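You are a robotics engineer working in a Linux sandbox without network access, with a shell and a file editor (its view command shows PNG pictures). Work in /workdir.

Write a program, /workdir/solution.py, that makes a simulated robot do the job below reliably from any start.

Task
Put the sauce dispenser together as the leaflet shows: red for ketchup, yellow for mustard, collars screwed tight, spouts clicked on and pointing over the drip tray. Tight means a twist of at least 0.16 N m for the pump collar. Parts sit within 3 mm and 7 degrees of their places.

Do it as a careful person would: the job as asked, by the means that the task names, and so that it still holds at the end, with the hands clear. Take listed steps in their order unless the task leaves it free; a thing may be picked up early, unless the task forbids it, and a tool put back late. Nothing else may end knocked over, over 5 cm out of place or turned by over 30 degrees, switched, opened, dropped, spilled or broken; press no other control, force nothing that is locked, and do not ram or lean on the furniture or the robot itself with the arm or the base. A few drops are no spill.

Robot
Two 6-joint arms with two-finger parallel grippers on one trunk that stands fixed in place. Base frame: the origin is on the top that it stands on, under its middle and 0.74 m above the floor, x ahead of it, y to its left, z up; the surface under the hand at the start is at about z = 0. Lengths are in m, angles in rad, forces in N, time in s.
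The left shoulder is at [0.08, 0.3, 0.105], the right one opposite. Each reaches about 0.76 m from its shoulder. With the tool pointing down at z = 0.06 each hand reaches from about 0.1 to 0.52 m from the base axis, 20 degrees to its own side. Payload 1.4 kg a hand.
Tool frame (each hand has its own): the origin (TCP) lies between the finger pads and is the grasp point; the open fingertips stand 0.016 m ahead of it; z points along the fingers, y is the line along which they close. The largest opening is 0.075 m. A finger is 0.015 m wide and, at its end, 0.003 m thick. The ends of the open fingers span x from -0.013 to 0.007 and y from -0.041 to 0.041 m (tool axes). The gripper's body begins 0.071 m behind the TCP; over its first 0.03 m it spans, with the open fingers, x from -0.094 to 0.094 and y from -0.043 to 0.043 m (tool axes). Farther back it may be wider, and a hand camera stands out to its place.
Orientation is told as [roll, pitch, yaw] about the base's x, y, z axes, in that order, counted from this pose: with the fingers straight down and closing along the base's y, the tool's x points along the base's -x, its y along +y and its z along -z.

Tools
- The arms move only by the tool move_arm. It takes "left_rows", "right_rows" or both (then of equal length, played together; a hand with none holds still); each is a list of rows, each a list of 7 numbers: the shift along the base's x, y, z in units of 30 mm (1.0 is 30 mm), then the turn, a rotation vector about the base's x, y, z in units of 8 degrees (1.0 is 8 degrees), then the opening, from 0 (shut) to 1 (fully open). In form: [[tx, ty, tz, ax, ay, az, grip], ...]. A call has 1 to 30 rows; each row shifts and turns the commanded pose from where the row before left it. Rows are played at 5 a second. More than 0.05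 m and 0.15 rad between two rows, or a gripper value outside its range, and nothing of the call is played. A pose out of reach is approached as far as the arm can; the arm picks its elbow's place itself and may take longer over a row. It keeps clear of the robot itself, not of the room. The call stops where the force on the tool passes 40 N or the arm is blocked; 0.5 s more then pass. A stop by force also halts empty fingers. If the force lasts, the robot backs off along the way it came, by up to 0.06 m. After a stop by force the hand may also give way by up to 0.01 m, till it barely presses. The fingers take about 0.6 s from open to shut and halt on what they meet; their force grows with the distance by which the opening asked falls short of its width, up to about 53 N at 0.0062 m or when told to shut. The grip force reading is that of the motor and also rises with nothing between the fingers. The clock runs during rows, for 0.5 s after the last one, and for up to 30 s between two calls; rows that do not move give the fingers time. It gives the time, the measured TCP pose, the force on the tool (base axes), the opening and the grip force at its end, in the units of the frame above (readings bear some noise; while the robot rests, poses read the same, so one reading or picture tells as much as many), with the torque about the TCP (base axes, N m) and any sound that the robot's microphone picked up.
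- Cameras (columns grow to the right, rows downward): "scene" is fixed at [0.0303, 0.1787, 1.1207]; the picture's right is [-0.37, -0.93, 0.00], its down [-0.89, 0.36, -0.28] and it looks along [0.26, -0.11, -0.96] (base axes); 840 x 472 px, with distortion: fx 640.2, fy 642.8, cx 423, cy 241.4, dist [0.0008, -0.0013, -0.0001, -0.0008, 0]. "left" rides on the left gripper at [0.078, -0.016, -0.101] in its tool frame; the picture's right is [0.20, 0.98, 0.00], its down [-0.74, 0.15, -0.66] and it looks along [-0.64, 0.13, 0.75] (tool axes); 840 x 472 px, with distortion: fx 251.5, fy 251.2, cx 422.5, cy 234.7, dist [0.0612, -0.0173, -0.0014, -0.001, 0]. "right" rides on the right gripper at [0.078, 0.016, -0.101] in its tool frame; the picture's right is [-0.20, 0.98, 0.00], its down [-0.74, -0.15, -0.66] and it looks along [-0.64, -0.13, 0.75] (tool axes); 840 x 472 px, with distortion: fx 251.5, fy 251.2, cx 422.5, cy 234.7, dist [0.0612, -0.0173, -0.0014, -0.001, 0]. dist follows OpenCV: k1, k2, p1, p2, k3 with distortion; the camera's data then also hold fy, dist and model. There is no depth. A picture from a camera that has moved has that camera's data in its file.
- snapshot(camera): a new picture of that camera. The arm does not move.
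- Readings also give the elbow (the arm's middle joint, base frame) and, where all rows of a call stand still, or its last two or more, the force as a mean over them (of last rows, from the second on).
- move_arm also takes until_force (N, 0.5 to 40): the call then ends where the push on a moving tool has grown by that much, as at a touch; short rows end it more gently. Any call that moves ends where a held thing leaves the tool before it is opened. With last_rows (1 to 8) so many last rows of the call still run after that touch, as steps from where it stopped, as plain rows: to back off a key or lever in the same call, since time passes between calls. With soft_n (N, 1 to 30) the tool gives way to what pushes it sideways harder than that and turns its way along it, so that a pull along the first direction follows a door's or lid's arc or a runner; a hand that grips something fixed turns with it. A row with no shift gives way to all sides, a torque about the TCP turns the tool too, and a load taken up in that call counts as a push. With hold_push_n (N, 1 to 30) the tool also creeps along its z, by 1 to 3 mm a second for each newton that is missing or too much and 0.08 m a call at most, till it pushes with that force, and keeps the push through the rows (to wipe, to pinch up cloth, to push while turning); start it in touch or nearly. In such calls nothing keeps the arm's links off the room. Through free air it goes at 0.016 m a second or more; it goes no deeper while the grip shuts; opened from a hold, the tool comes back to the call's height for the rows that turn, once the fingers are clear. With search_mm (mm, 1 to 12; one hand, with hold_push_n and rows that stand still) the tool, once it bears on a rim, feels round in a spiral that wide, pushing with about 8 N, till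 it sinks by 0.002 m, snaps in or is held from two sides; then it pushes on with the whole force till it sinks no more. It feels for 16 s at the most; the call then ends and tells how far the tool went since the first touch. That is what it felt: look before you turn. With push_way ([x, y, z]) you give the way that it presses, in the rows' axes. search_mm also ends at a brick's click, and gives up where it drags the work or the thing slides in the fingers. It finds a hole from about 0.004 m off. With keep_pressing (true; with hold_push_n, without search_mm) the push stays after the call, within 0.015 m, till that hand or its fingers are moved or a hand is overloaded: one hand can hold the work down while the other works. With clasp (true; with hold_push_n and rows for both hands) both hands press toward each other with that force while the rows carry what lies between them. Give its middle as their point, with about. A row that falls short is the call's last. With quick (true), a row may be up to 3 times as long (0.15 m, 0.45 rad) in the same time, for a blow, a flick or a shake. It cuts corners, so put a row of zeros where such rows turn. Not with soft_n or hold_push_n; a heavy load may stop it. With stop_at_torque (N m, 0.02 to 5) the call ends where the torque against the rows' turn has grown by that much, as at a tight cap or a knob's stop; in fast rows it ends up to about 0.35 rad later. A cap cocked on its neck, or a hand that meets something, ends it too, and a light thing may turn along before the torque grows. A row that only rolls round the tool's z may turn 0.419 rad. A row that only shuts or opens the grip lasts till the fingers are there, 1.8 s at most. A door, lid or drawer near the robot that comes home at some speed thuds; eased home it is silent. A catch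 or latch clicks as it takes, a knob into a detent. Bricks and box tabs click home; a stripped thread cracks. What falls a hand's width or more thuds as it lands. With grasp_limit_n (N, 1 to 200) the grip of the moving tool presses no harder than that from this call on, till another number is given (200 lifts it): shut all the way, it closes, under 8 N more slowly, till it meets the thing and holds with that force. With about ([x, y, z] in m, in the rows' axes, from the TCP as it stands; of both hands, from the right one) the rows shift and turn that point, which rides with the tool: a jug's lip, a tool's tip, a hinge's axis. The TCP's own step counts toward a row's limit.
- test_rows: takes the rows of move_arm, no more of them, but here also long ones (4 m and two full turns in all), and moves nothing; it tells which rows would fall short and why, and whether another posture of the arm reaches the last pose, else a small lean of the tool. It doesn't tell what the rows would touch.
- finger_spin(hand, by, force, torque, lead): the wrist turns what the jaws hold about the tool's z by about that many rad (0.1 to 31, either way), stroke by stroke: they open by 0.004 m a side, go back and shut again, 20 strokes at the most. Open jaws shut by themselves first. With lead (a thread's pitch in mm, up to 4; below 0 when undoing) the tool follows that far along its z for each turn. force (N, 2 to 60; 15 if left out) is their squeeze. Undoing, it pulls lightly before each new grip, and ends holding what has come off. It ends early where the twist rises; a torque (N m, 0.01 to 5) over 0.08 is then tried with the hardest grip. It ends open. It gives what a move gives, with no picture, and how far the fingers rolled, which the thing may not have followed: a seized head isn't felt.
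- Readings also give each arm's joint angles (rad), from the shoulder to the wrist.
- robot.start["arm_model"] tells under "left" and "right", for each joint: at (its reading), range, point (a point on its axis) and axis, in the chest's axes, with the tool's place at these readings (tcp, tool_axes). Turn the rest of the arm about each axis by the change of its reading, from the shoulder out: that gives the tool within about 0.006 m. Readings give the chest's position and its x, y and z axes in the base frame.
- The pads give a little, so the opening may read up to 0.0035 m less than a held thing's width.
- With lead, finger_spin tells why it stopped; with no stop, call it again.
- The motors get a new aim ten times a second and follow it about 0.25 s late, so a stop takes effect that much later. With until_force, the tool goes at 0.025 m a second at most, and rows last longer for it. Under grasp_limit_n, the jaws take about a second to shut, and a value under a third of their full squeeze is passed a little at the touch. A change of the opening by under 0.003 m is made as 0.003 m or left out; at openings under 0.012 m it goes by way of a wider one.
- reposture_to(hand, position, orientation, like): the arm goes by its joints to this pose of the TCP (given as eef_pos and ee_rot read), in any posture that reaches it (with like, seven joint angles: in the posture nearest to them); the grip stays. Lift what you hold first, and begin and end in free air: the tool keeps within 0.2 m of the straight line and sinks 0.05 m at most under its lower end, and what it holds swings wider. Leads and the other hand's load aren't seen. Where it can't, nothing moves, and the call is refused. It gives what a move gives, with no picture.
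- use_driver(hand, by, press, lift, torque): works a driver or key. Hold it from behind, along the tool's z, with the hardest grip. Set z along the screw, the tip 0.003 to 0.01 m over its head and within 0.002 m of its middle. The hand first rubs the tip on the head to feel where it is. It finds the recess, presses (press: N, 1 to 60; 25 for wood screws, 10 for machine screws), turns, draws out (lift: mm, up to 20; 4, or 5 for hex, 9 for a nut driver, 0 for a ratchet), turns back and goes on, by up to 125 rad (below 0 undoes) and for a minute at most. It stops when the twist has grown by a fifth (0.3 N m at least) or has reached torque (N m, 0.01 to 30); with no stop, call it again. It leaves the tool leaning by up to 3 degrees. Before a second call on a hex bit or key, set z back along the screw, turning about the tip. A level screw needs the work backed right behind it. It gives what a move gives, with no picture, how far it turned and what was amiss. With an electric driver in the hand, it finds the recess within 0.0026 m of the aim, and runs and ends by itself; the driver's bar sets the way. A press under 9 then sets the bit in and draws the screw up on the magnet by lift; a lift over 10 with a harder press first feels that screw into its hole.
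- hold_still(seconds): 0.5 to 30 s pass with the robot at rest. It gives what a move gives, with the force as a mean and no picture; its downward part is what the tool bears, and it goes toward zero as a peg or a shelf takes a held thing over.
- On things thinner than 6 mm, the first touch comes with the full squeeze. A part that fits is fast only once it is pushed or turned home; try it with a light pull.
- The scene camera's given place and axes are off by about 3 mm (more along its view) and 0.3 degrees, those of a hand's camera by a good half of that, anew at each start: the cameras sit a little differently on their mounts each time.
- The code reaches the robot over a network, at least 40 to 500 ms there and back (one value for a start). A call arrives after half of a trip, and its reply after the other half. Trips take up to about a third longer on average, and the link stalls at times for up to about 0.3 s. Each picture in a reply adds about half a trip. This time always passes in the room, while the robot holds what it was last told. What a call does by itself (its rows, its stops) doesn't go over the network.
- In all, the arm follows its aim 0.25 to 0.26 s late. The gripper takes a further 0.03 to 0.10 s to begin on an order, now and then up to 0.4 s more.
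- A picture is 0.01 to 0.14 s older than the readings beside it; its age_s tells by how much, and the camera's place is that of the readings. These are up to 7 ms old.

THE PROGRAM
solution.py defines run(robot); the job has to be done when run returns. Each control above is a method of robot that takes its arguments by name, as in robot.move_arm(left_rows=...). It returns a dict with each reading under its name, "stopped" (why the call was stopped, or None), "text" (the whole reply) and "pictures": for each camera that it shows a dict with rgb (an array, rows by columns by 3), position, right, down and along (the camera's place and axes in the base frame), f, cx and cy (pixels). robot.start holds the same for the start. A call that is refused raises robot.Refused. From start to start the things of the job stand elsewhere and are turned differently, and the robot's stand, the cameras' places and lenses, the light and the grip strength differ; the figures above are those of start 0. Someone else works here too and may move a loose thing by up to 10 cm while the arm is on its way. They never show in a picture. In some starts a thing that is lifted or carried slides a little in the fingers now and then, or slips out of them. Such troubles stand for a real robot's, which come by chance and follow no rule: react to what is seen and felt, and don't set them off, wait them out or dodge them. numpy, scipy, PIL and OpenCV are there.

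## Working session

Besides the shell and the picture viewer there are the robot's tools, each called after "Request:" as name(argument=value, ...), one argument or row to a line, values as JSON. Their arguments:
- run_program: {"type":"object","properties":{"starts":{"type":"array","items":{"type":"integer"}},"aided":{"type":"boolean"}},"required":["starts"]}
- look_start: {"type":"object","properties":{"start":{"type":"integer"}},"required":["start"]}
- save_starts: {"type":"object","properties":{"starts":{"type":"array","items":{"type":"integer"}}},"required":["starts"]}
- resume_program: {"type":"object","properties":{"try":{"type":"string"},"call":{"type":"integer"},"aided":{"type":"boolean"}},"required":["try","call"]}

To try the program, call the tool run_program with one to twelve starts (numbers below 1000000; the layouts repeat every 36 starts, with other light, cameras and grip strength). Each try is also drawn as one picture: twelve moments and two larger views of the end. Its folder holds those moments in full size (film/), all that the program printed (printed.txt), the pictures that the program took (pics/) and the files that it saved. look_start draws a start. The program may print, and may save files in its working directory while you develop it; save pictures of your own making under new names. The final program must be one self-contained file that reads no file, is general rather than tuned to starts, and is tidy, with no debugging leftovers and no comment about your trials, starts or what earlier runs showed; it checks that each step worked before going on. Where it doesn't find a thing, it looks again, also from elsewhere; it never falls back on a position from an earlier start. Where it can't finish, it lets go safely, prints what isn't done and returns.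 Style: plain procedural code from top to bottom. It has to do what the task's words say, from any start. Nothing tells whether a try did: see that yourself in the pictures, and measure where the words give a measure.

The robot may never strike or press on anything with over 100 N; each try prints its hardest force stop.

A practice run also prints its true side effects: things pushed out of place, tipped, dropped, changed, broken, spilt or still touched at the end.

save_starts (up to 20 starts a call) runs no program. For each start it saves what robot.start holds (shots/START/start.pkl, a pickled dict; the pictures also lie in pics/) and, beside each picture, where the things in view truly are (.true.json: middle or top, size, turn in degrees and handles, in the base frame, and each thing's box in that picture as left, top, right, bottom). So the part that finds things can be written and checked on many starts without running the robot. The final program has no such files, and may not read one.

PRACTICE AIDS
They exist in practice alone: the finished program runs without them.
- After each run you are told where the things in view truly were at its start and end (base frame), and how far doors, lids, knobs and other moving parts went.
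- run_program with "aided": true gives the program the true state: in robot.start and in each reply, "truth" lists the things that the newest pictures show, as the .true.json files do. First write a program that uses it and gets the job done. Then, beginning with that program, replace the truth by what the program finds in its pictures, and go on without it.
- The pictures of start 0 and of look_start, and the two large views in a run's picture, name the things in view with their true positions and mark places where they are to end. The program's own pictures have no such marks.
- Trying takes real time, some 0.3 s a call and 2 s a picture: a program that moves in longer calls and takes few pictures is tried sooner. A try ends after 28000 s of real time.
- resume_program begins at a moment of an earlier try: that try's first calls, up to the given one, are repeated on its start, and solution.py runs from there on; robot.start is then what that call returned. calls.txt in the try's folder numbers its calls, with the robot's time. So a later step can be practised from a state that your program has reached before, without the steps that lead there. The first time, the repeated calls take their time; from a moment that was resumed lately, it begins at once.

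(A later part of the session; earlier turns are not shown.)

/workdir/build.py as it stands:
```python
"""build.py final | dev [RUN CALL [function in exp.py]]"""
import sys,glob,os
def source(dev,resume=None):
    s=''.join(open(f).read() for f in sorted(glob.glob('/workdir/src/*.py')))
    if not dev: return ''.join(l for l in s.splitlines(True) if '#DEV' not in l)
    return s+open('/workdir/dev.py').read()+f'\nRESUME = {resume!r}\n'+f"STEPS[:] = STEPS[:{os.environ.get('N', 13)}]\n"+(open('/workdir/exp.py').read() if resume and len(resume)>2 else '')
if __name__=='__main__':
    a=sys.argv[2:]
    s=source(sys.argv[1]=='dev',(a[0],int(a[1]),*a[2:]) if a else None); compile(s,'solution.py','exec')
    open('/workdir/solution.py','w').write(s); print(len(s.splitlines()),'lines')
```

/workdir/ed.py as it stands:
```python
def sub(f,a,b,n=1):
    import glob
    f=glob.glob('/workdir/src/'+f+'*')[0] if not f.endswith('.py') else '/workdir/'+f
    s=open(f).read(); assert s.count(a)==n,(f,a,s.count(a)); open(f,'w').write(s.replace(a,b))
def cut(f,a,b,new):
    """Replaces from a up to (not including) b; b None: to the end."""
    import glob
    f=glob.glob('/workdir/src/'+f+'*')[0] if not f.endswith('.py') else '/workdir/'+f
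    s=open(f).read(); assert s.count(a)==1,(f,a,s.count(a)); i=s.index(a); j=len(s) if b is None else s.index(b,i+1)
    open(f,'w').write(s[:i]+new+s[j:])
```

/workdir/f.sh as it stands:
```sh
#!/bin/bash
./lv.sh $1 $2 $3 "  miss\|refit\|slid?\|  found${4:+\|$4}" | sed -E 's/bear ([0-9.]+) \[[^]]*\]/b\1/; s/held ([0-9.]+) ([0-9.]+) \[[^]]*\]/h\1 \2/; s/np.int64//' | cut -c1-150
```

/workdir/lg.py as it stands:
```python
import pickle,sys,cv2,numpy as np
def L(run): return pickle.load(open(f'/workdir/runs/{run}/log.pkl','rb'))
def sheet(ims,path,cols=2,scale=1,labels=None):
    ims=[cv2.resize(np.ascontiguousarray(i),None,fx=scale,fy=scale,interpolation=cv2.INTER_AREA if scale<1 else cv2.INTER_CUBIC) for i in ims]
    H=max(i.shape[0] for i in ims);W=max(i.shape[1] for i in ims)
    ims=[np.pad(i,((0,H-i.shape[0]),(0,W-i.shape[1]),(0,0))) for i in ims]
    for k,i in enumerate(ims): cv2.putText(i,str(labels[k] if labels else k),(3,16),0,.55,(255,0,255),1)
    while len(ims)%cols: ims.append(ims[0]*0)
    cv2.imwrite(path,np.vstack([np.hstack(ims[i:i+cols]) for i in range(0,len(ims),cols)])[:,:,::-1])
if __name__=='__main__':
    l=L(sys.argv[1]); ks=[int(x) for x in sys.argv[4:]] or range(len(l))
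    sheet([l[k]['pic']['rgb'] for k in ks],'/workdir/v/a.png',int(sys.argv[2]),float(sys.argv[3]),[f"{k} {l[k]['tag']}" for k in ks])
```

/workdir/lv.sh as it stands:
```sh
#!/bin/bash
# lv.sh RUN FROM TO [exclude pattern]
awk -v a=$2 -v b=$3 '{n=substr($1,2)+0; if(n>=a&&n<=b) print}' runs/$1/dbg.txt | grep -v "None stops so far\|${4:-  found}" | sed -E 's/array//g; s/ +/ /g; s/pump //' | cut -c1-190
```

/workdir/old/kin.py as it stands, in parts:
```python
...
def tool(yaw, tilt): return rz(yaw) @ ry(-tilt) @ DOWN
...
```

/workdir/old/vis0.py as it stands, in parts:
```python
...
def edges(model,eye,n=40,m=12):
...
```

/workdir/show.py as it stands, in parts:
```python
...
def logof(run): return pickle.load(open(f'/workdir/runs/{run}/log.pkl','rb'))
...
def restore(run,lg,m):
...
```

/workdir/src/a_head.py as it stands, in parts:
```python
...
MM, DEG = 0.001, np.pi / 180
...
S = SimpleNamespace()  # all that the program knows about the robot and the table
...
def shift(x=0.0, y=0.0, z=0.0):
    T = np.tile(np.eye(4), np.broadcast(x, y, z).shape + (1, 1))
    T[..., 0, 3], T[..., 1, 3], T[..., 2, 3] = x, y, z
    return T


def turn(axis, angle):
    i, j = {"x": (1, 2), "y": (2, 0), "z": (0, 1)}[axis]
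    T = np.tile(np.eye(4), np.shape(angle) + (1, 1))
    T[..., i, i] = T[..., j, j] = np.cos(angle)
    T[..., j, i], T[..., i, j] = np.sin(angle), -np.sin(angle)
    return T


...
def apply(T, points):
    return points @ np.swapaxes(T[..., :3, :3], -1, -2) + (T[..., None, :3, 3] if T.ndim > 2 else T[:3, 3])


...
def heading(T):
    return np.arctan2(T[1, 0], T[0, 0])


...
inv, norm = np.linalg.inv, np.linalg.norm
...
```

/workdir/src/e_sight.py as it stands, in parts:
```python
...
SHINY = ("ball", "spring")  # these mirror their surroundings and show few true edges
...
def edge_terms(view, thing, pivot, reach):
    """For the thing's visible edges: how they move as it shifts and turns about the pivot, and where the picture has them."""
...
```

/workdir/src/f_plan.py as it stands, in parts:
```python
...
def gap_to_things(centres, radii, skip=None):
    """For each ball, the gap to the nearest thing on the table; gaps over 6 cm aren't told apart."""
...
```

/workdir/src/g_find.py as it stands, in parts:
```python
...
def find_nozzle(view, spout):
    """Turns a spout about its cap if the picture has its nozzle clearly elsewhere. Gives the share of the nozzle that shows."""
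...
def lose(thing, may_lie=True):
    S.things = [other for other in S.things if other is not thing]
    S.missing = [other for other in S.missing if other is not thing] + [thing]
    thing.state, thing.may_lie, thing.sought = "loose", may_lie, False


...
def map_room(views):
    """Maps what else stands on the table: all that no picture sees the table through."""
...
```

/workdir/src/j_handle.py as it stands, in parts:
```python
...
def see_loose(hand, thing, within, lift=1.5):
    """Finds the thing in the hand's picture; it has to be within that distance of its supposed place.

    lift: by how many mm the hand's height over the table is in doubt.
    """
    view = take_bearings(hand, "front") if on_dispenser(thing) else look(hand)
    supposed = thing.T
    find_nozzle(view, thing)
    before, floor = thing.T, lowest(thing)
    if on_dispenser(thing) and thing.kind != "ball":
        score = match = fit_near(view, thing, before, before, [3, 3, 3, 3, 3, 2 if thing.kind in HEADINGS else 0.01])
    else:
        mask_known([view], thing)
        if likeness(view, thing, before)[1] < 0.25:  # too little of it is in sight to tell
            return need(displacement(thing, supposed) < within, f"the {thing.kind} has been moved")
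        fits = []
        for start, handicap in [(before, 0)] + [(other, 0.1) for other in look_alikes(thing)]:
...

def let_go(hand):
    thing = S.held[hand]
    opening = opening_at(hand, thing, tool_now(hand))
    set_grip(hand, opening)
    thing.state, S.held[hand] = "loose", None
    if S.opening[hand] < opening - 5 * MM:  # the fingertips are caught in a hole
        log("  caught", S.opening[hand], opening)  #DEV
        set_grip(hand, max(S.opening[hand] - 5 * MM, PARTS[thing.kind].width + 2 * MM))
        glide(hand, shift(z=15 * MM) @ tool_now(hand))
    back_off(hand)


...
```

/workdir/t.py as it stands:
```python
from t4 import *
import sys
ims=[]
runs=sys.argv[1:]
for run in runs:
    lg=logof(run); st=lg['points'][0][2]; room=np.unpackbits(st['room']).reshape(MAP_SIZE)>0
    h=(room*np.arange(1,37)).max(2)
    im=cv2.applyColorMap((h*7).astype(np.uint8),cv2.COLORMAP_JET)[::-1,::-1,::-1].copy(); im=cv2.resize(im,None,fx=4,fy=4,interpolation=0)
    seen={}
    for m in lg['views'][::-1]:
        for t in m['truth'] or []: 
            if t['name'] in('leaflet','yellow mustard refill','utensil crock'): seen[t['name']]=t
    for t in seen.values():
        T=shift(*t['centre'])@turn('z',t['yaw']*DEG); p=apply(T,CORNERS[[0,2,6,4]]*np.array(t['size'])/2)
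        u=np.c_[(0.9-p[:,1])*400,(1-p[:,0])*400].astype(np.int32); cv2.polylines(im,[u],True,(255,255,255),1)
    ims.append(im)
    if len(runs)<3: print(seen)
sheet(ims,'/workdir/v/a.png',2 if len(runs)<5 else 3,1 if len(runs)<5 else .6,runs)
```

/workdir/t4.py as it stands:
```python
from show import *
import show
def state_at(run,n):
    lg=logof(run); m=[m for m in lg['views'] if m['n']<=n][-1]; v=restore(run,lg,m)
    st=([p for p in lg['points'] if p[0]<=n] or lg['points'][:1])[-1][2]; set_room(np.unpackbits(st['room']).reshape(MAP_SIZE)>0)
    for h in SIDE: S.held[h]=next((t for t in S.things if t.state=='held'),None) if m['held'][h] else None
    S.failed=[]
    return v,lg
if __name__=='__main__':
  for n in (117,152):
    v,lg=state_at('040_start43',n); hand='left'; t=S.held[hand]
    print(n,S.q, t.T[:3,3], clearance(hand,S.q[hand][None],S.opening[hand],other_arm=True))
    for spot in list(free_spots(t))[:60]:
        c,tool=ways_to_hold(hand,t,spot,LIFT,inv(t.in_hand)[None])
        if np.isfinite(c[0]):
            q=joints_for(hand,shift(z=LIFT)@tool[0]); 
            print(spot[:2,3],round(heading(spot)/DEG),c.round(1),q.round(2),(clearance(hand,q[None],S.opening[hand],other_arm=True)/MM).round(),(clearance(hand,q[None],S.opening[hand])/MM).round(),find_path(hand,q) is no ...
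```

View /workdir/v/a.png

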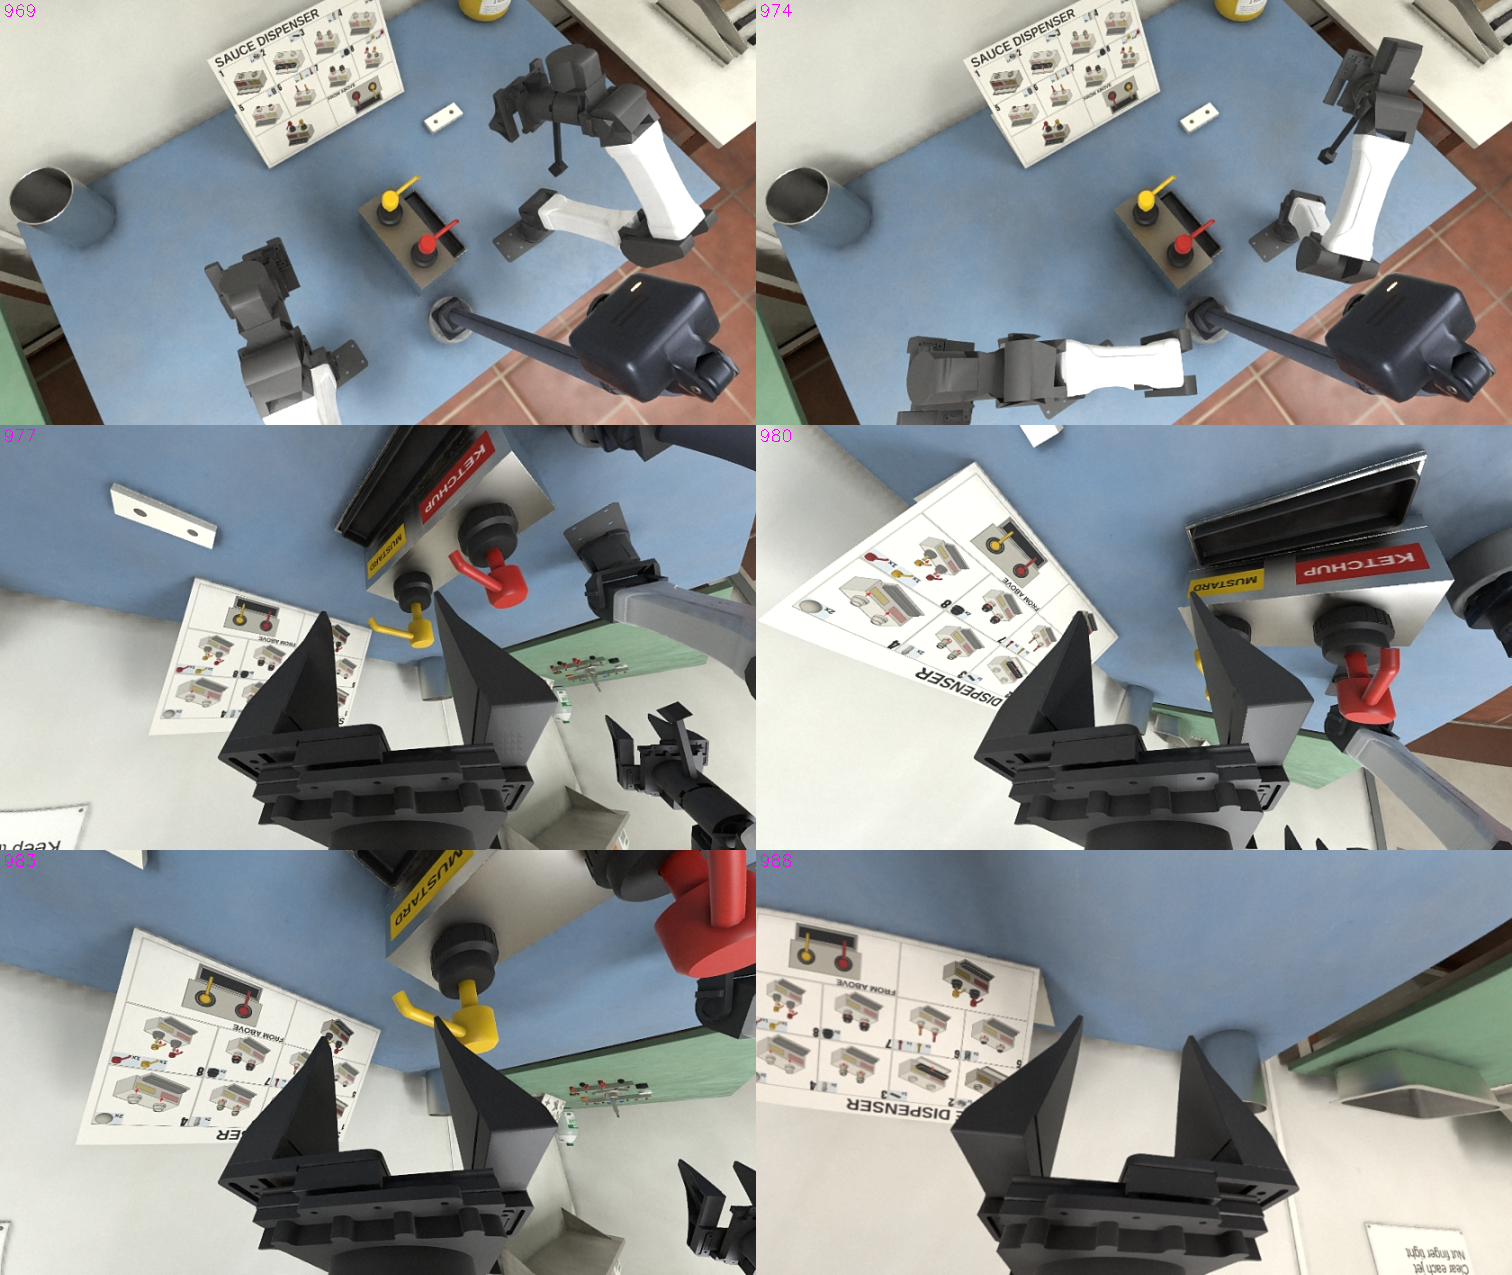

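```bash
cd /workdir && cat > t7.py <<'E'
from show import *
import sys,glob,collections
out=collections.defaultdict(list)
for run in sys.argv[1:]:
    run=os.path.basename(run)
    lg=logof(run)
    for m in lg['views']:
        if m['tag'] not in('held','high','hover'): continue
        v=restore(run,lg,m); t=next((t for t in S.things if t.state=='held'),None)
        if t is None: continue
        e=edge_terms(v,t,t.T[:3,3],2)
        out[t.kind].append((round(e.spacing.sum()) if e else 0,run[9:],m['n']))
for k,o in out.items():
    o.sort(); print(k,len(o),'median',o[len(o)//2][0],o[:9])
E
python3 t7.py runs/044_* runs/041_start* runs/040_*
```

```text
tray 100 median 88 [(57, '79', 120), (57, '79', 130), (58, '79', 117), (61, '73', 86), (62, '73', 90), (62, '73', 96), (63, '60', 84), (63, '60', 87), (63, '60', 94)]
barrel 164 median 234 [(107, '79', 389), (211, '79', 392), (211, '79', 404), (217, '69', 161), (225, '65', 133), (225, '65', 138), (225, '79', 339), (225, '79', 345), (228, '43', 266)]
ball 106 median 13 [(8, '63', 267), (8, '63', 279), (9, '61', 407), (9, '61', 424), (10, '62', 259), (10, '62', 264), (10, '71', 247), (10, '71', 259), (11, '100', 220)]
spring 188 median 46 [(30, '59', 352), (41, '69', 354), (43, '56', 267), (43, '56', 269), (43, '56', 277), (43, '56', 299), (43, '56', 301), (43, '56', 306), (43, '56', 319)]
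plunger 152 median 145 [(82, '56', 370), (117, '78', 416), (137, '69', 441), (137, '74', 387), (137, '74', 389), (137, '74', 396), (139, '56', 372), (139, '56', 380), (139, '62', 341)]
collar 245 median 185 [(98, '73', 661), (102, '69', 728), (115, '63', 780), (116, '73', 637), (116, '73', 643), (117, '69', 690), (117, '69', 697), (119, '73', 634), (124, '69', 686)]
spout 219 median 167 [(0, '73', 909), (27, '73', 942), (71, '73', 911), (77, '64', 823), (79, '62', 818), (80, '100', 1002), (80, '69', 984), (85, '81', 845), (86, '62', 774)]
```

```bash
cd /workdir && grep -n "def check_held" -A18 src/j_handle.py && cat > e.py <<'E'
from ed import *
sub('j_','''    find_nozzle(view, thing)
    thing.in_hand, before =''','''    edges = edge_terms(view, thing, tool[:3, 3], 2)
    if not edges or edges.spacing.sum() < (20 if thing.kind in SHINY else 45):  # the other arm, behind it, masks its edges
        return
    find_nozzle(view, thing)
    thing.in_hand, before =''')
sub('k_','''            let_go(hand)
            lose(thing)
''','''            let_go(hand)
            over_its_place = S.plan and S.plan.direct and norm((thing.T - S.plan.goal)[:2, 3]) < 12 * MM
            if over_its_place and thing.kind not in ("tray", *SHINY):  # it has most likely fallen in
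                thing.T = S.plan.goal
            else:
                lose(thing)
''')
E
python3 e.py; python3 - <<'E'
from show import *
run='044_start73'; lg=logof(run)
m=[m for m in lg['views'] if m['n']==909][-1]; v=restore(run,lg,m); t=next(t for t in S.things if t.state=='held')
tr=[x for x in m['truth'] if 'spout' in x['name']]; print(tr)
for dz in (15,20,25):
    T=t.T.copy(); t.T=shift(*T[:3,3]+[0,0,dz*MM])@turn('z',heading(T)); e=edge_terms(v,t,t.T[:3,3],2); print(e and e.spacing.sum()); t.T=T
E
./f.sh 044_start71 0 2000 | grep -B14 -A10 "SETBACK collar\|SETBACK the collar" | cut -c1-140
```

```text
113:def check_held(view, just_lifted=False):
114-    """Measures how the part sits in the fingers. Later on, it counts as slid only if that fits the picture clearly better."""
115-    thing, tool = S.held[view.camera], tool_now(view.camera)
116-    need(holding(view.camera), f"the {thing.kind} slipped out of the fingers")
117-    find_nozzle(view, thing)
118-    thing.in_hand, before = inv(tool) @ thing.T, refine(view, [thing], tool, [0.3] * 6, reaches=(2, 2))[1]
119-    for gain in (-1 if just_lifted else 0.1, 0.04, 0.04):
120-        T, match = fit_held(view)
121-        D.held = f"held {before:.2f} {match:.2f} {difference(T @ inv(thing.in_hand), tool) / [MM, MM, MM, DEG, DEG, DEG]}" if gain != 0.04 else D.held  #DEV
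122-        if match < before + gain:
123-            break
124-        log("    slid?", round(before, 2), round(match, 2), difference(T, thing.T) / [MM, MM, MM, DEG, DEG, DEG]) if gain > 0 else mark("held", view)  #DEV
125-        thing.T, thing.in_hand, before = T, inv(tool) @ T, match
126-    need(before > 0.3, f"the {thing.kind} doesn't sit in the fingers as it should")
127-
128-
129-def touch_table(hand):
130-    """Feels for the table with the fingertips, and corrects the hand's believed height by it."""
131-    tips = np.vstack([(FINGER_HULLS[0][:4] + [0, S.opening[hand] / 2, 0]) * [1, side, 1] for side in (-1, 1)])
[{'name': 'pump spout', 'centre': [0.144, -0.057, 0.178], 'size': [0.034, 0.104, 0.03], 'yaw': 3.0, 'tilt': 0, 'foot_top_z': [0.163, 0.193]}, {'name': 'pump spout', 'centre': [0.148, -0.294, 0.045], 'size': [0.034, 0.104, 0.03], 'yaw': -29.0, 'tilt': 1, 'foot_top_z': [0.029, 0.061]}]
None
None
None
[634 994s] loose collar 0.63 0.77 [-2.637 -0.593 0. ] err [-4.3 -1.6 0. ]
[638 999s] loose collar 0.52 0.63 [-0.961 0.266 0. ] err [-5.2 -1.3 0. ]
[644 1006s] lifted 48.8 h0.62 0.79 err [-5.3 0.1 -0.6]
[647 1014s] rod [0.048 0.023] 0
[647 1014s] high b0.75 h0.73 0.75 rel (([ 2.4, 0.1, -0.6]), 0) aim [0. 0. 0.]
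[659 1025s] lined 2 6 0.9 b0.67 h0.75 0.78 rel (([ 0. , -0.3, -0.4]), 1)
[664 1030s] sunk True [181.7, 175.6, 174.3, 169.9] [-0.819 1.076 -8.25 ] [-0.125 0.978 -8.25 ]
[664 1030s] high b0.67 h0.75 0.78 rel (([ 0.3, 1. , -14.3]), 1) aim [0. 0. 0.]
[684 1047s] lined 4 13 0.7 b0.74 h0.69 0.70 rel (([ 0.1, -0.3, -0.5]), 1)
[688 1051s] sunk True [151.5, 151.4, 144.1] [-0.517 -0.097 -5.099] [-0.19 0.153 -5.099]
[689 1052s] lowered [-0.601 -0.455 -0.701] [2.8, 3.0, 2.2]
[692 1056s] seated 0.85 [ 0.052 -0.096 -0.044 -0.809 0.793 0. ] b0.78 ('collar', [0.436, 0.106, 0.121], -15.0, 0, [0.101, 0.141])
[692 1056s] SCREW left 21 [-30. 70.] 2.2
[697 1068s] collar 0.3 2.2 bear 0.82 ('collar', [0.436, 0.106, 0.121], -15.0, 0, [0.101, 0.141])
[697 1068s] SETBACK the collar can't be seen on its neck
[697 1068s] SCREW left 21 [-35. 85.] 2.16
[701 1073s] collar 0.71 9.1 bear 0.71 ('collar', [0.436, 0.106, 0.121], -15.0, 0, [0.101, 0.141])
[701 1073s] rod [ 0.001 -1.291] 0
[706 1080s] collar 0.73 9.0 bear 0.66 ('collar', [0.436, 0.106, 0.121], -15.0, 0, [0.101, 0.141])
[706 1080s] rod [-0.268 -0.09 ] 0
[710 1090s] stroke 13.7 [-0.02, 0.23, 0.1] [-4.9, 1.7, -0.5]
[717 1108s] stroke 13.0 [-0.02, 0.24, 0.05] [-4.4, 2.0, 0.5]
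[724 1126s] stroke 13.6 [0.03, 0.1, 0.09] [-4.6, 1.7, 0.7]
[729 1135s] collar 0.7 6.1 bear 0.67 ('collar', [0.436, 0.106, 0.118], -7.0, 0, [0.098, 0.138])
[729 1135s] rod [-0.224 0.042] 0
```

```bash
cd /workdir && ./f.sh 044_start78 0 2000 | grep -B9 -A8 "SETBACK" | cut -c1-140; echo; ./f.sh 044_start80 0 2000 | grep -B4 -A4 "SETBACK" | cut -c1-140; echo;  ./f.sh 041_start68 0 2000 | grep -B16 -A6 "SETBACK the collar" | cut -c1-140
```

```text
[852 1415s] seated 0.7 [-0.261 0.718 0.392 -0.43 -0.563 0.227] b0.72 ('spout', [0.304, 0.059, 0.178], -173.0, 0, [0.163, 0.193])
[854 1420s] aim scene True 0.1 ('spout', [0.304, 0.059, 0.178], -173.0, 0, [0.163, 0.193]) ('sauce dispenser', [0.246, 0.048, 0.052], -174.0
[854 1420s] DONE spout red
[855 1420s] PICK spout right 2.07 tilt 24 24 at [ 0.338 -0.298] to [0.19 0.009 0.164] 
[859 1428s] loose spout 0.61 0.93 [-1.972 -0.038 0. ] err [-0.6 -0.6 0. 0.1]
[862 1432s] loose spout 0.62 0.82 [-0.405 -0.157 0. ] err [-1.1 -0.7 0. -0.1]
[866 1437s] lifted 32.4 h0.76 0.79 err [-1.1 -0.9 -0.2 0.4]
[869 1448s] high b0.79 h0.24 0.64 rel (([-0.1, 0.9, 4.7]), 19) aim [0. 0. 0.]
[913 1506s] lined 7 32 31.7 b0.81 h0.74 0.78 rel (([0.1, 0.3, 5.1]), 12)
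[913 1506s] SETBACK the spout can't be lined up
[915 1508s] NOTE move_arm stopped in row 30 (right hand): the held thing left the tool; the commanded pose is now the measured one stopped i
[915 1515s] SETBACK the spout slipped out of the fingers
[937 1548s] PICK spout right 13.56 tilt 51 40 at [ 0.363 -0.201] to [ 0.288 -0.293 0.017] lying
[941 1562s] loose spout 0.58 0.79 [-0.487 1.025 0. ] err [-1. -4.4 0. -0.6]
[944 1566s] loose spout 0.57 0.73 [-0.018 2.751 0. ] err [-1.2 -1.8 0. -0.1]
[948 1572s] lifted 32.4 h0.56 0.66 err [-1.1 -1.2 0.1 -0.6]
[964 1597s] set down [35.7, 33.8, 32.6, 31.0, 29.8, 28.4, 27.3, 25.9, 26.0, 25.6] [ 0.284 -0.29 0.017]
[967 1600s] PICK spout left 2.22 tilt 52 39 at [ 0.29 -0.288] to [0.28 0.24 0. ] lying
[973 1618s] loose spout 0.61 0.76 [-5.368 -2.891 0. ] err [-5.4 -1.8 0.7 0.1]
[977 1624s] loose spout 0.54 0.88 [-0.237 -0.217 -0. ] err [-6. -1.7 0.7 0.8]

[853 1516s] seated 0.67 [ 0.065 0.525 0.254 0.269 -0.186 -0.769] b0.70 ('spout', [0.349, 0.054, 0.178], 175.0, 0, [0.163, 0.193])
[855 1520s] aim scene True -1.2 ('spout', [0.349, 0.054, 0.178], 175.0, 0, [0.163, 0.193]) ('sauce dispenser', [0.288, 0.055, 0.052], 176.0,
[855 1520s] DONE spout red
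[856 1520s] PICK spout right 4.99 tilt 27 27 at [0.46 0.04] to [0.225 0.027 0.164] 
[858 1524s] SETBACK no free way for the arm
[859 1524s] PICK spout left 3.99 tilt 15 15 at [0.46 0.04] to [0.28 0.32 0. ] 
[863 1543s] loose spout 0.64 0.76 [ 0.08 -1.204 0. ] err [-1.9 -0.5 0. -0.5]
[866 1547s] loose spout 0.65 0.72 [-1.29 -1.489 0. ] err [-3.4 -2.1 0. -0.9]
[875 1558s] lifted 32.6 h0.59 0.70 err [-1.5 -1.2 0. 0.2]

[379 550s] sunk True [203.6, 201.3, 198.1, 193.0] [-0.74 0.206 -8.739] [-0.317 0.19 -8.739]
[381 554s] lowered [-0.433 -1.995 -0.649] [0.5, -0.9, -0.7]
[384 556s] seated 0.91 [ 0.359 -0.144 0.014 0.066 0.264 0. ] b0.77 ('plunger', [0.135, 0.061, 0.135], -7.0, 0, [0.095, 0.175])
[384 556s] DONE plunger red
[385 556s] PICK plunger left 1.03 tilt 21 21 at [0.422 0.174] to [0.251 0.089 0.097] 
[390 568s] loose plunger 0.62 0.95 [-2.146 -0.894 0. ] err [-3.6 -0.2 0. ]
[393 571s] loose plunger 0.65 0.98 [ 0.151 -0.611 0. ] err [-3.4 -0.8 0. ]
[398 576s] lifted 12.3 h0.95 0.96 err [-3.5 0.1 0.7]
[400 582s] high b0.77 h0.93 0.93 rel (([0.3, 1.9, 0.8]), 1) aim [0. 0. 0.]
[405 585s] lined 1 1 0.5 b0.77 h0.94 0.94 rel (([-0.3, 2.5, 1.7]), 2)
[410 590s] sunk True [205.7, 201.3, 197.3, 194.9] [-0.019 0.088 -7.957] [ 0.605 -1.099 -7.957]
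[412 593s] lowered [-0.67 0.312 0.082] [1.5, -1.4, 1.5]
[415 596s] seated 0.94 [-0.26 -0.232 0.977 -0.107 -0.112 -0. ] b0.77 ('plunger', [0.251, 0.089, 0.135], -148.0, 0, [0.095, 0.175])
[415 596s] DONE plunger yellow
[416 596s] PICK collar left 1.05 tilt 21 21 at [0.364 0.243] to [0.134 0.063 0.102] 
[419 604s] loose collar -0.07 0.02 [-0.024 0.173 -0. ] err [-89.4 38.2 -0. ]
[419 604s] SETBACK the collar is no longer where it was
[441 633s] PICK collar right 1.14 tilt 24 24 at [ 0.357 -0.221] to [0.134 0.063 0.102] 
[447 645s] loose collar 0.56 0.75 [-2.204 -1.085 0. ] err [-2.1 -0.7 -0. ]
[451 649s] loose collar 0.55 0.76 [-0.043 0.691 0. ] err [-2.1 -0. 0. ]
[457 656s] lifted 47.6 h0.74 0.78 err [-2.6 1.5 0.1]
[460 664s] rod [ 1.293 -0.486] 0
[460 664s] high b0.75 h0.50 0.77 rel (([ 0.5, -0.7, 2.5]), 1) aim [0. 0. 0.]
--
[766 1195s] searched False [ 0.395 -1.936 -0.321] (([ 1.4, -1.1, -4.3]), 1)
[769 1197s] high b0.70 h0.74 0.80 rel (([ 0.5, 0.5, -0.2]), 2) aim [ 0.248 1.07 -0.36 ]
[782 1208s] lined 3 7 0.6 b0.72 h0.70 0.76 rel (([ 0.6, 0.2, -0.6]), 1)
[787 1213s] sunk False [155.0, 153.3, 153.1, 152.4] [ 0.168 0.005 -0.564] [ 0.061 0.851 -0.564]
[788 1213s] NOTE move_arm None the left tool went since the first touch: [-0.0003, -0.0001, 0.0005]
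[788 1230s] searched False [ 1.882 -1.721 -0.219] (([ 1.8, -1.8, -5.2]), 1)
[791 1233s] high b0.69 h0.63 0.79 rel (([ 0.2, 0.5, -0.3]), 1) aim [ 1.364 -1.633 -0.312]
[802 1242s] lined 2 6 0.9 b0.70 h0.73 0.78 rel (([-0.5, 0.8, 0.1]), 0)
[807 1247s] sunk False [153.5, 152.4, 152.4, 152.1] [ 1.375 -1.983 -0.646] [ 0.961 -1.659 -0.646]
[808 1247s] NOTE move_arm None the left tool went since the first touch: [-0.0003, -0.0001, 0.0013]
[808 1265s] searched False [ 3.346 -4.175 0.767] (([ 1. , -0.9, -3.3]), 0)
[811 1267s] high b0.71 h0.73 0.76 rel (([ 0.7, 0.8, -0.6]), 3) aim [-0.634 -1.123 -0.284]
[815 1270s] lined 1 1 0.2 b0.71 h0.73 0.79 rel (([-0.2, 0.2, 0. ]), 1)
[820 1275s] sunk False [154.8, 152.8, 152.6, 152.3] [ 0.412 -0.583 -0.382] [-0.69 -1.092 -0.382]
[821 1275s] NOTE move_arm None the left tool went since the first touch: [-0.0003, -0.0001, 0.0008]
[821 1293s] searched False [ 2.354 -2.716 0.19 ] (([ 2.2, -0.7, -4.8]), 1)
[824 1295s] SETBACK the collar won't go into its place
[836 1314s] set down [49.4, 45.4, 42.0, 41.6, 41.4] [ 0.356 0.281 -0.001]
[857 1343s] PICK collar left 1.1 tilt 24 24 at [0.356 0.284] to [0.251 0.089 0.102] 
[861 1349s] loose collar 0.56 0.75 [ 1.69 -3.169 0. ] err [-3.6 1.6 -0. ]
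[865 1353s] loose collar 0.55 0.74 [ 0.19 -0.901 0. ] err [-3.4 0.7 0. ]
[869 1358s] lifted 48.2 h0.73 0.75 err [-3.3 -0.4 -0. ]
[871 1365s] rod [-0.234 -0.038] 0
```

```bash
cd /workdir && python3 t.py 044_start70 >/dev/null; python3 - <<'E'
from show import *
for run in ('044_start70','044_start73','044_start74'):
    lg=logof(run); ms=[m for m in lg['views'] if m['tag']=='survey']
    vs=[restore(run,lg,m) for m in ms]; map_room(vs)
    t=[t for m in lg['views'] for t in m['truth'] or [] if t['name']=='leaflet'][0]
    p=apply(shift(*t['centre'])@turn('z',t['yaw']*DEG),np.array([[x,y,0] for x in(-.15,0,.15) for y in (-.05,0)]))*[1,1,0]+[0,0,.05]
    print(run,t['centre'],t['size'],gap_to_things(p,0,None).round(3))
E
python3 build.py dev
```

```text
044_start70 [0.571, 0.34, 0.133] [0.42, 0.193, 0.265] [-0.005 -0.005 -0.005 -0.005 -0.004 -0.004]
044_start73 [0.658, -0.066, 0.133] [0.42, 0.193, 0.265] [-0.003 -0.004 -0.003 -0.003 -0.002 -0.002]
044_start74 [0.623, 0.328, 0.133] [0.42, 0.193, 0.265] [-0.004 -0.004 -0.004 -0.004 -0.004 -0.004]
2721 lines
```

Request:
run_program(
  starts=[82,85,86,87,89,90,91,106,109],
  aided=true,
)

```text
start 82: the program ran to its end; ended at 1924 s after 1001 calls; force stops 0; side effects: none; picture: runs/045_start82/film.png
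truly, at the start (base frame, m): sauce dispenser middle [0.303, 0.05, 0.052], turned -178.0 degrees; drip tray middle [0.519, 0.19, 0.011], turned -96.0 degrees; pump barrel middle [0.48, 0.028, 0.049], turned 20.0 degrees; valve ball middle [0.527, -0.142, 0.01], turned -170.0 degrees; pump spring middle [0.336, 0.281, 0.02], turned -175.0 degrees; pump plunger middle [0.548, -0.263, 0.04], turned 65.0 degrees; pump barrel middle [0.465, -0.131, 0.049], turned -110.0 degrees; valve ball middle [0.236, -0.185, 0.01], turned -29.0 degrees; pump spring middle [0.559, -0.069, 0.02], turned -20.0 degrees; pump plunger middle [0.36, 0.333, 0.04], turned 44.0 degrees; pump collar middle [0.533, 0.435, 0.02], turned 53.0 degrees; pump spout middle [0.236, 0.228, 0.015], turned 165.0 degrees; pump collar middle [0.367, -0.253, 0.02], turned -113.0 degrees; pump spout middle [0.406, -0.452, 0.015], turned 106.0 degrees; ball rest middle [0.48, -0.26, 0.007], turned -90.0 degrees; leaflet middle [0.702, 0.061, 0.133], turned -89.0 degrees
truly, at the end (base frame, m): sauce dispenser middle [0.303, 0.05, 0.052], turned -179.0 degrees; drip tray middle [0.304, 0.101, 0.015], turned -179.0 degrees; pump plunger middle [0.364, 0.02, 0.135], turned 101.0 degrees; pump plunger middle [0.244, 0.017, 0.135], turned -16.0 degrees; pump collar middle [0.244, 0.017, 0.112], turned -25.0 degrees; pump spout middle [0.363, 0.056, 0.178], turned -178.0 degrees; pump collar middle [0.364, 0.02, 0.112], turned -72.0 degrees; pump spout middle [0.244, 0.052, 0.178], turned -179.0 degrees
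The dispenser is put together.

start 85: the program ran to its end; ended at 1606 s after 978 calls; force stops 0; side effects: none; picture: runs/045_start85/film.png
truly, at the start (base frame, m): sauce dispenser middle [0.368, 0.162, 0.052], turned 102.0 degrees; drip tray middle [0.562, 0.437, 0.011], turned -156.0 degrees; pump barrel middle [0.545, 0.025, 0.049], turned -135.0 degrees; valve ball middle [0.367, -0.109, 0.01], turned 134.0 degrees; pump spring middle [0.548, 0.324, 0.02], turned 75.0 degrees; pump plunger middle [0.525, -0.063, 0.04], turned -55.0 degrees; pump barrel middle [0.249, -0.248, 0.049], turned -73.0 degrees; valve ball middle [0.524, -0.235, 0.01], turned 123.0 degrees; pump spring middle [0.421, -0.003, 0.02], turned 25.0 degrees; pump plunger middle [0.388, 0.346, 0.04], turned 179.0 degrees; pump collar middle [0.325, 0.482, 0.02], turned -41.0 degrees; pump spout middle [0.243, 0.375, 0.015], turned 55.0 degrees; pump collar middle [0.403, -0.253, 0.02], turned -118.0 degrees; pump spout middle [0.277, -0.052, 0.015], turned -114.0 degrees; ball rest middle [0.48, -0.16, 0.007], turned -90.0 degrees; leaflet middle [0.698, 0.142, 0.133], turned -90.0 degrees
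truly, at the end (base frame, m): sauce dispenser middle [0.368, 0.162, 0.052], turned 102.0 degrees; drip tray middle [0.418, 0.171, 0.015], turned 102.0 degrees; pump plunger middle [0.35, 0.097, 0.135], turned -33.0 degrees; pump plunger middle [0.325, 0.214, 0.135], turned 154.0 degrees; pump collar middle [0.35, 0.097, 0.112], turned -114.0 degrees; pump spout middle [0.384, 0.103, 0.178], turned 101.0 degrees; pump collar middle [0.324, 0.214, 0.112], turned -58.0 degrees; pump spout middle [0.359, 0.221, 0.178], turned 101.0 degrees
The dispenser is put together.

start 86: the program ran to its end; ended at 1398 s after 893 calls; force stops 0; side effects: none; picture: runs/045_start86/film.png
truly, at the start (base frame, m): sauce dispenser middle [0.359, 0.03, 0.052], turned -90.0 degrees; drip tray middle [0.54, 0.182, 0.011], turned -84.0 degrees; pump barrel middle [0.489, 0.003, 0.049], turned 81.0 degrees; valve ball middle [0.571, -0.119, 0.01], turned 106.0 degrees; pump spring middle [0.47, 0.196, 0.02], turned -125.0 degrees; pump plunger middle [0.233, -0.052, 0.04], turned -12.0 degrees; pump barrel middle [0.333, -0.186, 0.049], turned -49.0 degrees; valve ball middle [0.367, -0.121, 0.01], turned -34.0 degrees; pump spring middle [0.635, -0.26, 0.02], turned -66.0 degrees; pump plunger middle [0.408, 0.351, 0.04], turned -32.0 degrees; pump collar middle [0.35, 0.252, 0.02], turned 117.0 degrees; pump spout middle [0.597, 0.473, 0.015], turned 124.0 degrees; pump collar middle [0.399, -0.304, 0.02], turned -170.0 degrees; pump spout middle [0.195, 0.052, 0.015], turned 158.0 degrees; ball rest middle [0.48, -0.26, 0.007], turned -90.0 degrees; leaflet middle [0.714, 0.054, 0.133], turned -91.0 degrees
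truly, at the end (base frame, m): sauce dispenser middle [0.359, 0.03, 0.052], turned -90.0 degrees; drip tray middle [0.306, 0.028, 0.015], turned -89.0 degrees; pump plunger middle [0.39, 0.09, 0.135], turned 18.0 degrees; pump plunger middle [0.39, -0.03, 0.135], turned -86.0 degrees; pump collar middle [0.39, 0.09, 0.112], turned 88.0 degrees; pump spout middle [0.355, 0.089, 0.178], turned -89.0 degrees; pump collar middle [0.39, -0.03, 0.112], turned -138.0 degrees; pump spout middle [0.355, -0.03, 0.178], turned -90.0 degrees
The dispenser is put together.

start 87: the program ran to its end; ended at 2014 s after 1491 calls; force stops 0; side effects: none; picture: runs/045_start87/film.png
truly, at the start (base frame, m): sauce dispenser middle [0.299, -0.12, 0.052], turned 84.0 degrees; drip tray middle [0.521, 0.118, 0.011], turned -88.0 degrees; pump barrel middle [0.461, -0.159, 0.049], turned -178.0 degrees; valve ball middle [0.404, -0.492, 0.01], turned 168.0 degrees; pump spring middle [0.163, -0.085, 0.02], turned -27.0 degrees; pump plunger middle [0.256, -0.381, 0.04], turned 98.0 degrees; pump barrel middle [0.509, -0.295, 0.049], turned 75.0 degrees; valve ball middle [0.304, -0.31, 0.01], turned 109.0 degrees; pump spring middle [0.544, -0.173, 0.02], turned -124.0 degrees; pump plunger middle [0.475, -0.055, 0.04], turned 39.0 degrees; pump collar middle [0.361, 0.16, 0.02], turned -154.0 degrees; pump spout middle [0.112, 0.125, 0.015], turned -121.0 degrees; pump collar middle [0.394, -0.318, 0.02], turned -142.0 degrees; pump spout middle [0.579, -0.459, 0.015], turned 64.0 degrees; ball rest middle [0.48, -0.46, 0.007], turned -90.0 degrees; leaflet middle [0.715, -0.133, 0.133], turned -94.0 degrees
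truly, at the end (base frame, m): sauce dispenser middle [0.299, -0.121, 0.052], turned 83.0 degrees; drip tray middle [0.351, -0.126, 0.015], turned -96.0 degrees; pump plunger middle [0.262, -0.177, 0.135], turned -175.0 degrees; pump plunger middle [0.276, -0.058, 0.135], turned 53.0 degrees; pump collar middle [0.275, -0.058, 0.112], turned 165.0 degrees; pump spout middle [0.296, -0.18, 0.178], turned 84.0 degrees; pump collar middle [0.261, -0.177, 0.112], turned -115.0 degrees; pump spout middle [0.31, -0.062, 0.178], turned 83.0 degrees; ball rest middle [0.48, -0.46, 0.007], turned -90.0 degrees
Setback: the tray won't go into its recess
Setback: the tray can't be lined up
Setback: the tray won't go into its recess
Setback: the tray won't go into its recess
The dispenser is put together.

start 89: the program ran to its end; ended at 1538 s after 877 calls; force stops 0; side effects: none; picture: runs/045_start89/film.png
truly, at the start (base frame, m): sauce dispenser middle [0.359, 0.03, 0.052], turned -90.0 degrees; drip tray middle [0.541, 0.234, 0.011], turned -76.0 degrees; valve ball middle [0.353, -0.146, 0.01], turned 11.0 degrees; pump spring middle [0.196, 0.329, 0.02], turned 39.0 degrees; pump plunger middle [0.553, -0.039, 0.04], turned 7.0 degrees; pump barrel middle [0.212, -0.075, 0.049], turned -37.0 degrees; valve ball middle [0.559, 0.049, 0.01], turned 53.0 degrees; pump spring middle [0.481, 0.028, 0.02], turned 9.0 degrees; pump plunger middle [0.402, 0.36, 0.04], turned -97.0 degrees; pump collar middle [0.323, 0.321, 0.02], turned -65.0 degrees; pump spout middle [0.233, 0.203, 0.015], turned -100.0 degrees; pump collar middle [0.179, -0.167, 0.02], turned 4.0 degrees; pump spout middle [0.538, -0.128, 0.015], turned 37.0 degrees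; ball rest middle [0.48, -0.26, 0.007], turned -90.0 degrees; leaflet middle [0.709, 0.084, 0.133], turned -92.0 degrees
truly, at the end (base frame, m): sauce dispenser middle [0.358, 0.03, 0.052], turned -90.0 degrees; drip tray middle [0.306, 0.028, 0.015], turned -90.0 degrees; pump plunger middle [0.39, 0.09, 0.135], turned 8.0 degrees; pump plunger middle [0.39, -0.03, 0.135], turned -151.0 degrees; pump collar middle [0.39, 0.09, 0.112], turned -118.0 degrees; pump spout middle [0.355, 0.09, 0.178], turned -90.0 degrees; pump collar middle [0.39, -0.03, 0.112], turned 38.0 degrees; pump spout middle [0.355, -0.03, 0.178], turned -90.0 degrees
The dispenser is put together.

start 90: the program ran to its end; ended at 1377 s after 912 calls; force stops 0; side effects: none; picture: runs/045_start90/film.png
truly, at the start (base frame, m): sauce dispenser middle [0.369, 0.126, 0.052], turned -89.0 degrees; drip tray middle [0.497, 0.544, 0.011], turned 98.0 degrees; pump barrel middle [0.571, 0.216, 0.049], turned -44.0 degrees; valve ball middle [0.387, -0.06, 0.01], turned -150.0 degrees; pump spring middle [0.328, -0.037, 0.02], turned -28.0 degrees; pump plunger middle [0.388, -0.222, 0.04], turned 161.0 degrees; pump barrel middle [0.531, 0.063, 0.049], turned 60.0 degrees; valve ball middle [0.567, -0.139, 0.01], turned -17.0 degrees; pump spring middle [0.232, 0.106, 0.02], turned -91.0 degrees; pump plunger middle [0.393, 0.355, 0.04], turned -130.0 degrees; pump collar middle [0.281, 0.568, 0.02], turned 51.0 degrees; pump spout middle [0.242, 0.314, 0.015], turned 132.0 degrees; pump collar middle [0.484, -0.313, 0.02], turned -109.0 degrees; pump spout middle [0.274, -0.094, 0.015], turned -1.0 degrees; ball rest middle [0.48, -0.16, 0.007],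 turned -90.0 degrees; yellow mustard refill middle [0.73, -0.5, 0.13], turned -85.0 degrees
truly, at the end (base frame, m): sauce dispenser middle [0.369, 0.126, 0.052], turned -89.0 degrees; drip tray middle [0.316, 0.123, 0.015], turned 91.0 degrees; pump plunger middle [0.399, 0.186, 0.135], turned -159.0 degrees; pump plunger middle [0.402, 0.066, 0.135], turned -173.0 degrees; pump collar middle [0.399, 0.186, 0.112], turned -14.0 degrees; pump spout middle [0.364, 0.186, 0.178], turned -89.0 degrees; pump collar middle [0.402, 0.066, 0.112], turned -60.0 degrees; pump spout middle [0.366, 0.065, 0.178], turned -89.0 degrees
The dispenser is put together.

start 91: the program ran to its end; ended at 1443 s after 922 calls; force stops 0; side effects: none; picture: runs/045_start91/film.png
truly, at the start (base frame, m): sauce dispenser middle [0.355, 0.102, 0.052], turned -92.0 degrees; drip tray middle [0.481, 0.336, 0.011], turned 107.0 degrees; pump barrel middle [0.527, 0.074, 0.049], turned 79.0 degrees; valve ball middle [0.247, -0.056, 0.01], turned 123.0 degrees; pump spring middle [0.331, 0.574, 0.02], turned -19.0 degrees; pump plunger middle [0.193, 0.112, 0.04], turned 77.0 degrees; pump barrel middle [0.402, -0.099, 0.049], turned 31.0 degrees; valve ball middle [0.486, -0.286, 0.01], turned -150.0 degrees; pump spring middle [0.227, 0.189, 0.02], turned -178.0 degrees; pump plunger middle [0.23, 0.254, 0.04], turned 92.0 degrees; pump collar middle [0.371, 0.311, 0.02], turned 64.0 degrees; pump spout middle [0.182, 0.397, 0.015], turned -25.0 degrees; pump collar middle [0.348, -0.214, 0.02], turned 136.0 degrees; pump spout middle [0.608, -0.187, 0.015], turned 55.0 degrees; ball rest middle [0.48, -0.16, 0.007], turned -90.0 degrees;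 leaflet middle [0.702, 0.122, 0.133], turned -84.0 degrees
truly, at the end (base frame, m): sauce dispenser middle [0.355, 0.102, 0.052], turned -92.0 degrees; drip tray middle [0.302, 0.103, 0.015], turned 88.0 degrees; pump plunger middle [0.388, 0.161, 0.135], turned 82.0 degrees; pump plunger middle [0.384, 0.04, 0.135], turned 23.0 degrees; pump collar middle [0.389, 0.161, 0.112], turned 52.0 degrees; pump spout middle [0.351, 0.162, 0.177], turned -92.0 degrees; pump collar middle [0.384, 0.041, 0.112], turned 166.0 degrees; pump spout middle [0.348, 0.041, 0.178], turned -92.0 degrees
Setback: the spout doesn't sit in the fingers as it should
The dispenser is put together.

start 106: the program ran to its end; ended at 1506 s after 883 calls; force stops 0; side effects: none; picture: runs/045_start106/film.png
truly, at the start (base frame, m): sauce dispenser middle [0.256, 0.42, 0.052], turned -91.0 degrees; drip tray middle [0.38, 0.706, 0.011], turned 29.0 degrees; pump barrel middle [0.21, 0.739, 0.049], turned 154.0 degrees; valve ball middle [0.135, 0.165, 0.01], turned 154.0 degrees; pump spring middle [0.107, 0.459, 0.02], turned 108.0 degrees; pump plunger middle [0.349, -0.001, 0.04], turned 2.0 degrees; pump barrel middle [0.398, 0.344, 0.049], turned 49.0 degrees; valve ball middle [0.253, 0.115, 0.01], turned 60.0 degrees; pump spring middle [0.194, 0.204, 0.02], turned -116.0 degrees; pump plunger middle [0.212, 0.586, 0.04], turned 87.0 degrees; pump collar middle [0.405, 0.474, 0.02], turned 155.0 degrees; pump spout middle [0.183, 0.657, 0.015], turned 95.0 degrees; pump collar middle [0.34, 0.224, 0.02], turned -175.0 degrees; pump spout middle [0.111, 0.053, 0.015], turned -45.0 degrees; leaflet middle [0.571, 0.34, 0.133], turned -89.0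 degrees; ball rest middle [0.38, 0.09, 0.007], turned -90.0 degrees
truly, at the end (base frame, m): sauce dispenser middle [0.253, 0.422, 0.052], turned -92.0 degrees; drip tray middle [0.202, 0.425, 0.019], turned 88.0 degrees; pump plunger middle [0.287, 0.48, 0.135], turned 87.0 degrees; pump plunger middle [0.282, 0.36, 0.135], turned 26.0 degrees; pump collar middle [0.282, 0.36, 0.112], turned 140.0 degrees; pump spout middle [0.252, 0.481, 0.178], turned -91.0 degrees; pump collar middle [0.287, 0.48, 0.112], turned -146.0 degrees; pump spout middle [0.246, 0.361, 0.178], turned -93.0 degrees
The dispenser is put together.

start 109: the program ran to its end; ended at 1845 s after 1187 calls; force stops 0; side effects: none; picture: runs/045_start109/film.png
truly, at the start (base frame, m): sauce dispenser middle [0.203, -0.05, 0.052], turned 3.0 degrees; drip tray middle [0.489, 0.21, 0.011], turned -96.0 degrees; pump barrel middle [0.4, -0.025, 0.049], turned -90.0 degrees; valve ball middle [0.473, -0.127, 0.01], turned 130.0 degrees; pump spring middle [0.21, 0.142, 0.02], turned -147.0 degrees; pump plunger middle [0.318, -0.433, 0.04], turned -14.0 degrees; pump barrel middle [0.484, 0.025, 0.049], turned 82.0 degrees; valve ball middle [0.392, -0.307, 0.01], turned 149.0 degrees; pump spring middle [0.513, -0.06, 0.02], turned 76.0 degrees; pump plunger middle [0.413, 0.087, 0.04], turned -171.0 degrees; pump collar middle [0.173, 0.383, 0.02], turned 145.0 degrees; pump spout middle [0.335, 0.185, 0.015], turned 62.0 degrees; pump collar middle [0.395, -0.125, 0.02], turned 44.0 degrees; pump spout middle [0.198, -0.236, 0.015], turned -32.0 degrees; ball rest middle [0.43, -0.31, 0.007], turned -90.0 degrees; leaflet middle [0.658, -0.066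, 0.133], turned -91.0 degrees
truly, at the end (base frame, m): sauce dispenser middle [0.203, -0.05, 0.052], turned 3.0 degrees; drip tray middle [0.204, -0.1, 0.015], turned -177.0 degrees; pump plunger middle [0.142, -0.022, 0.135], turned 88.0 degrees; pump plunger middle [0.261, -0.017, 0.135], turned 164.0 degrees; pump collar middle [0.262, -0.015, 0.112], turned -106.0 degrees; pump spout middle [0.144, -0.057, 0.178], turned 3.0 degrees; pump collar middle [0.142, -0.022, 0.112], turned 109.0 degrees; pump spout middle [0.263, -0.053, 0.177], turned 3.0 degrees; ball rest middle [0.43, -0.31, 0.007], turned -90.0 degrees
Setback: the tray is no longer where it was
Setback: the tray won't go into its recess
Setback: the collar isn't in its place
The dispenser is put together.
```

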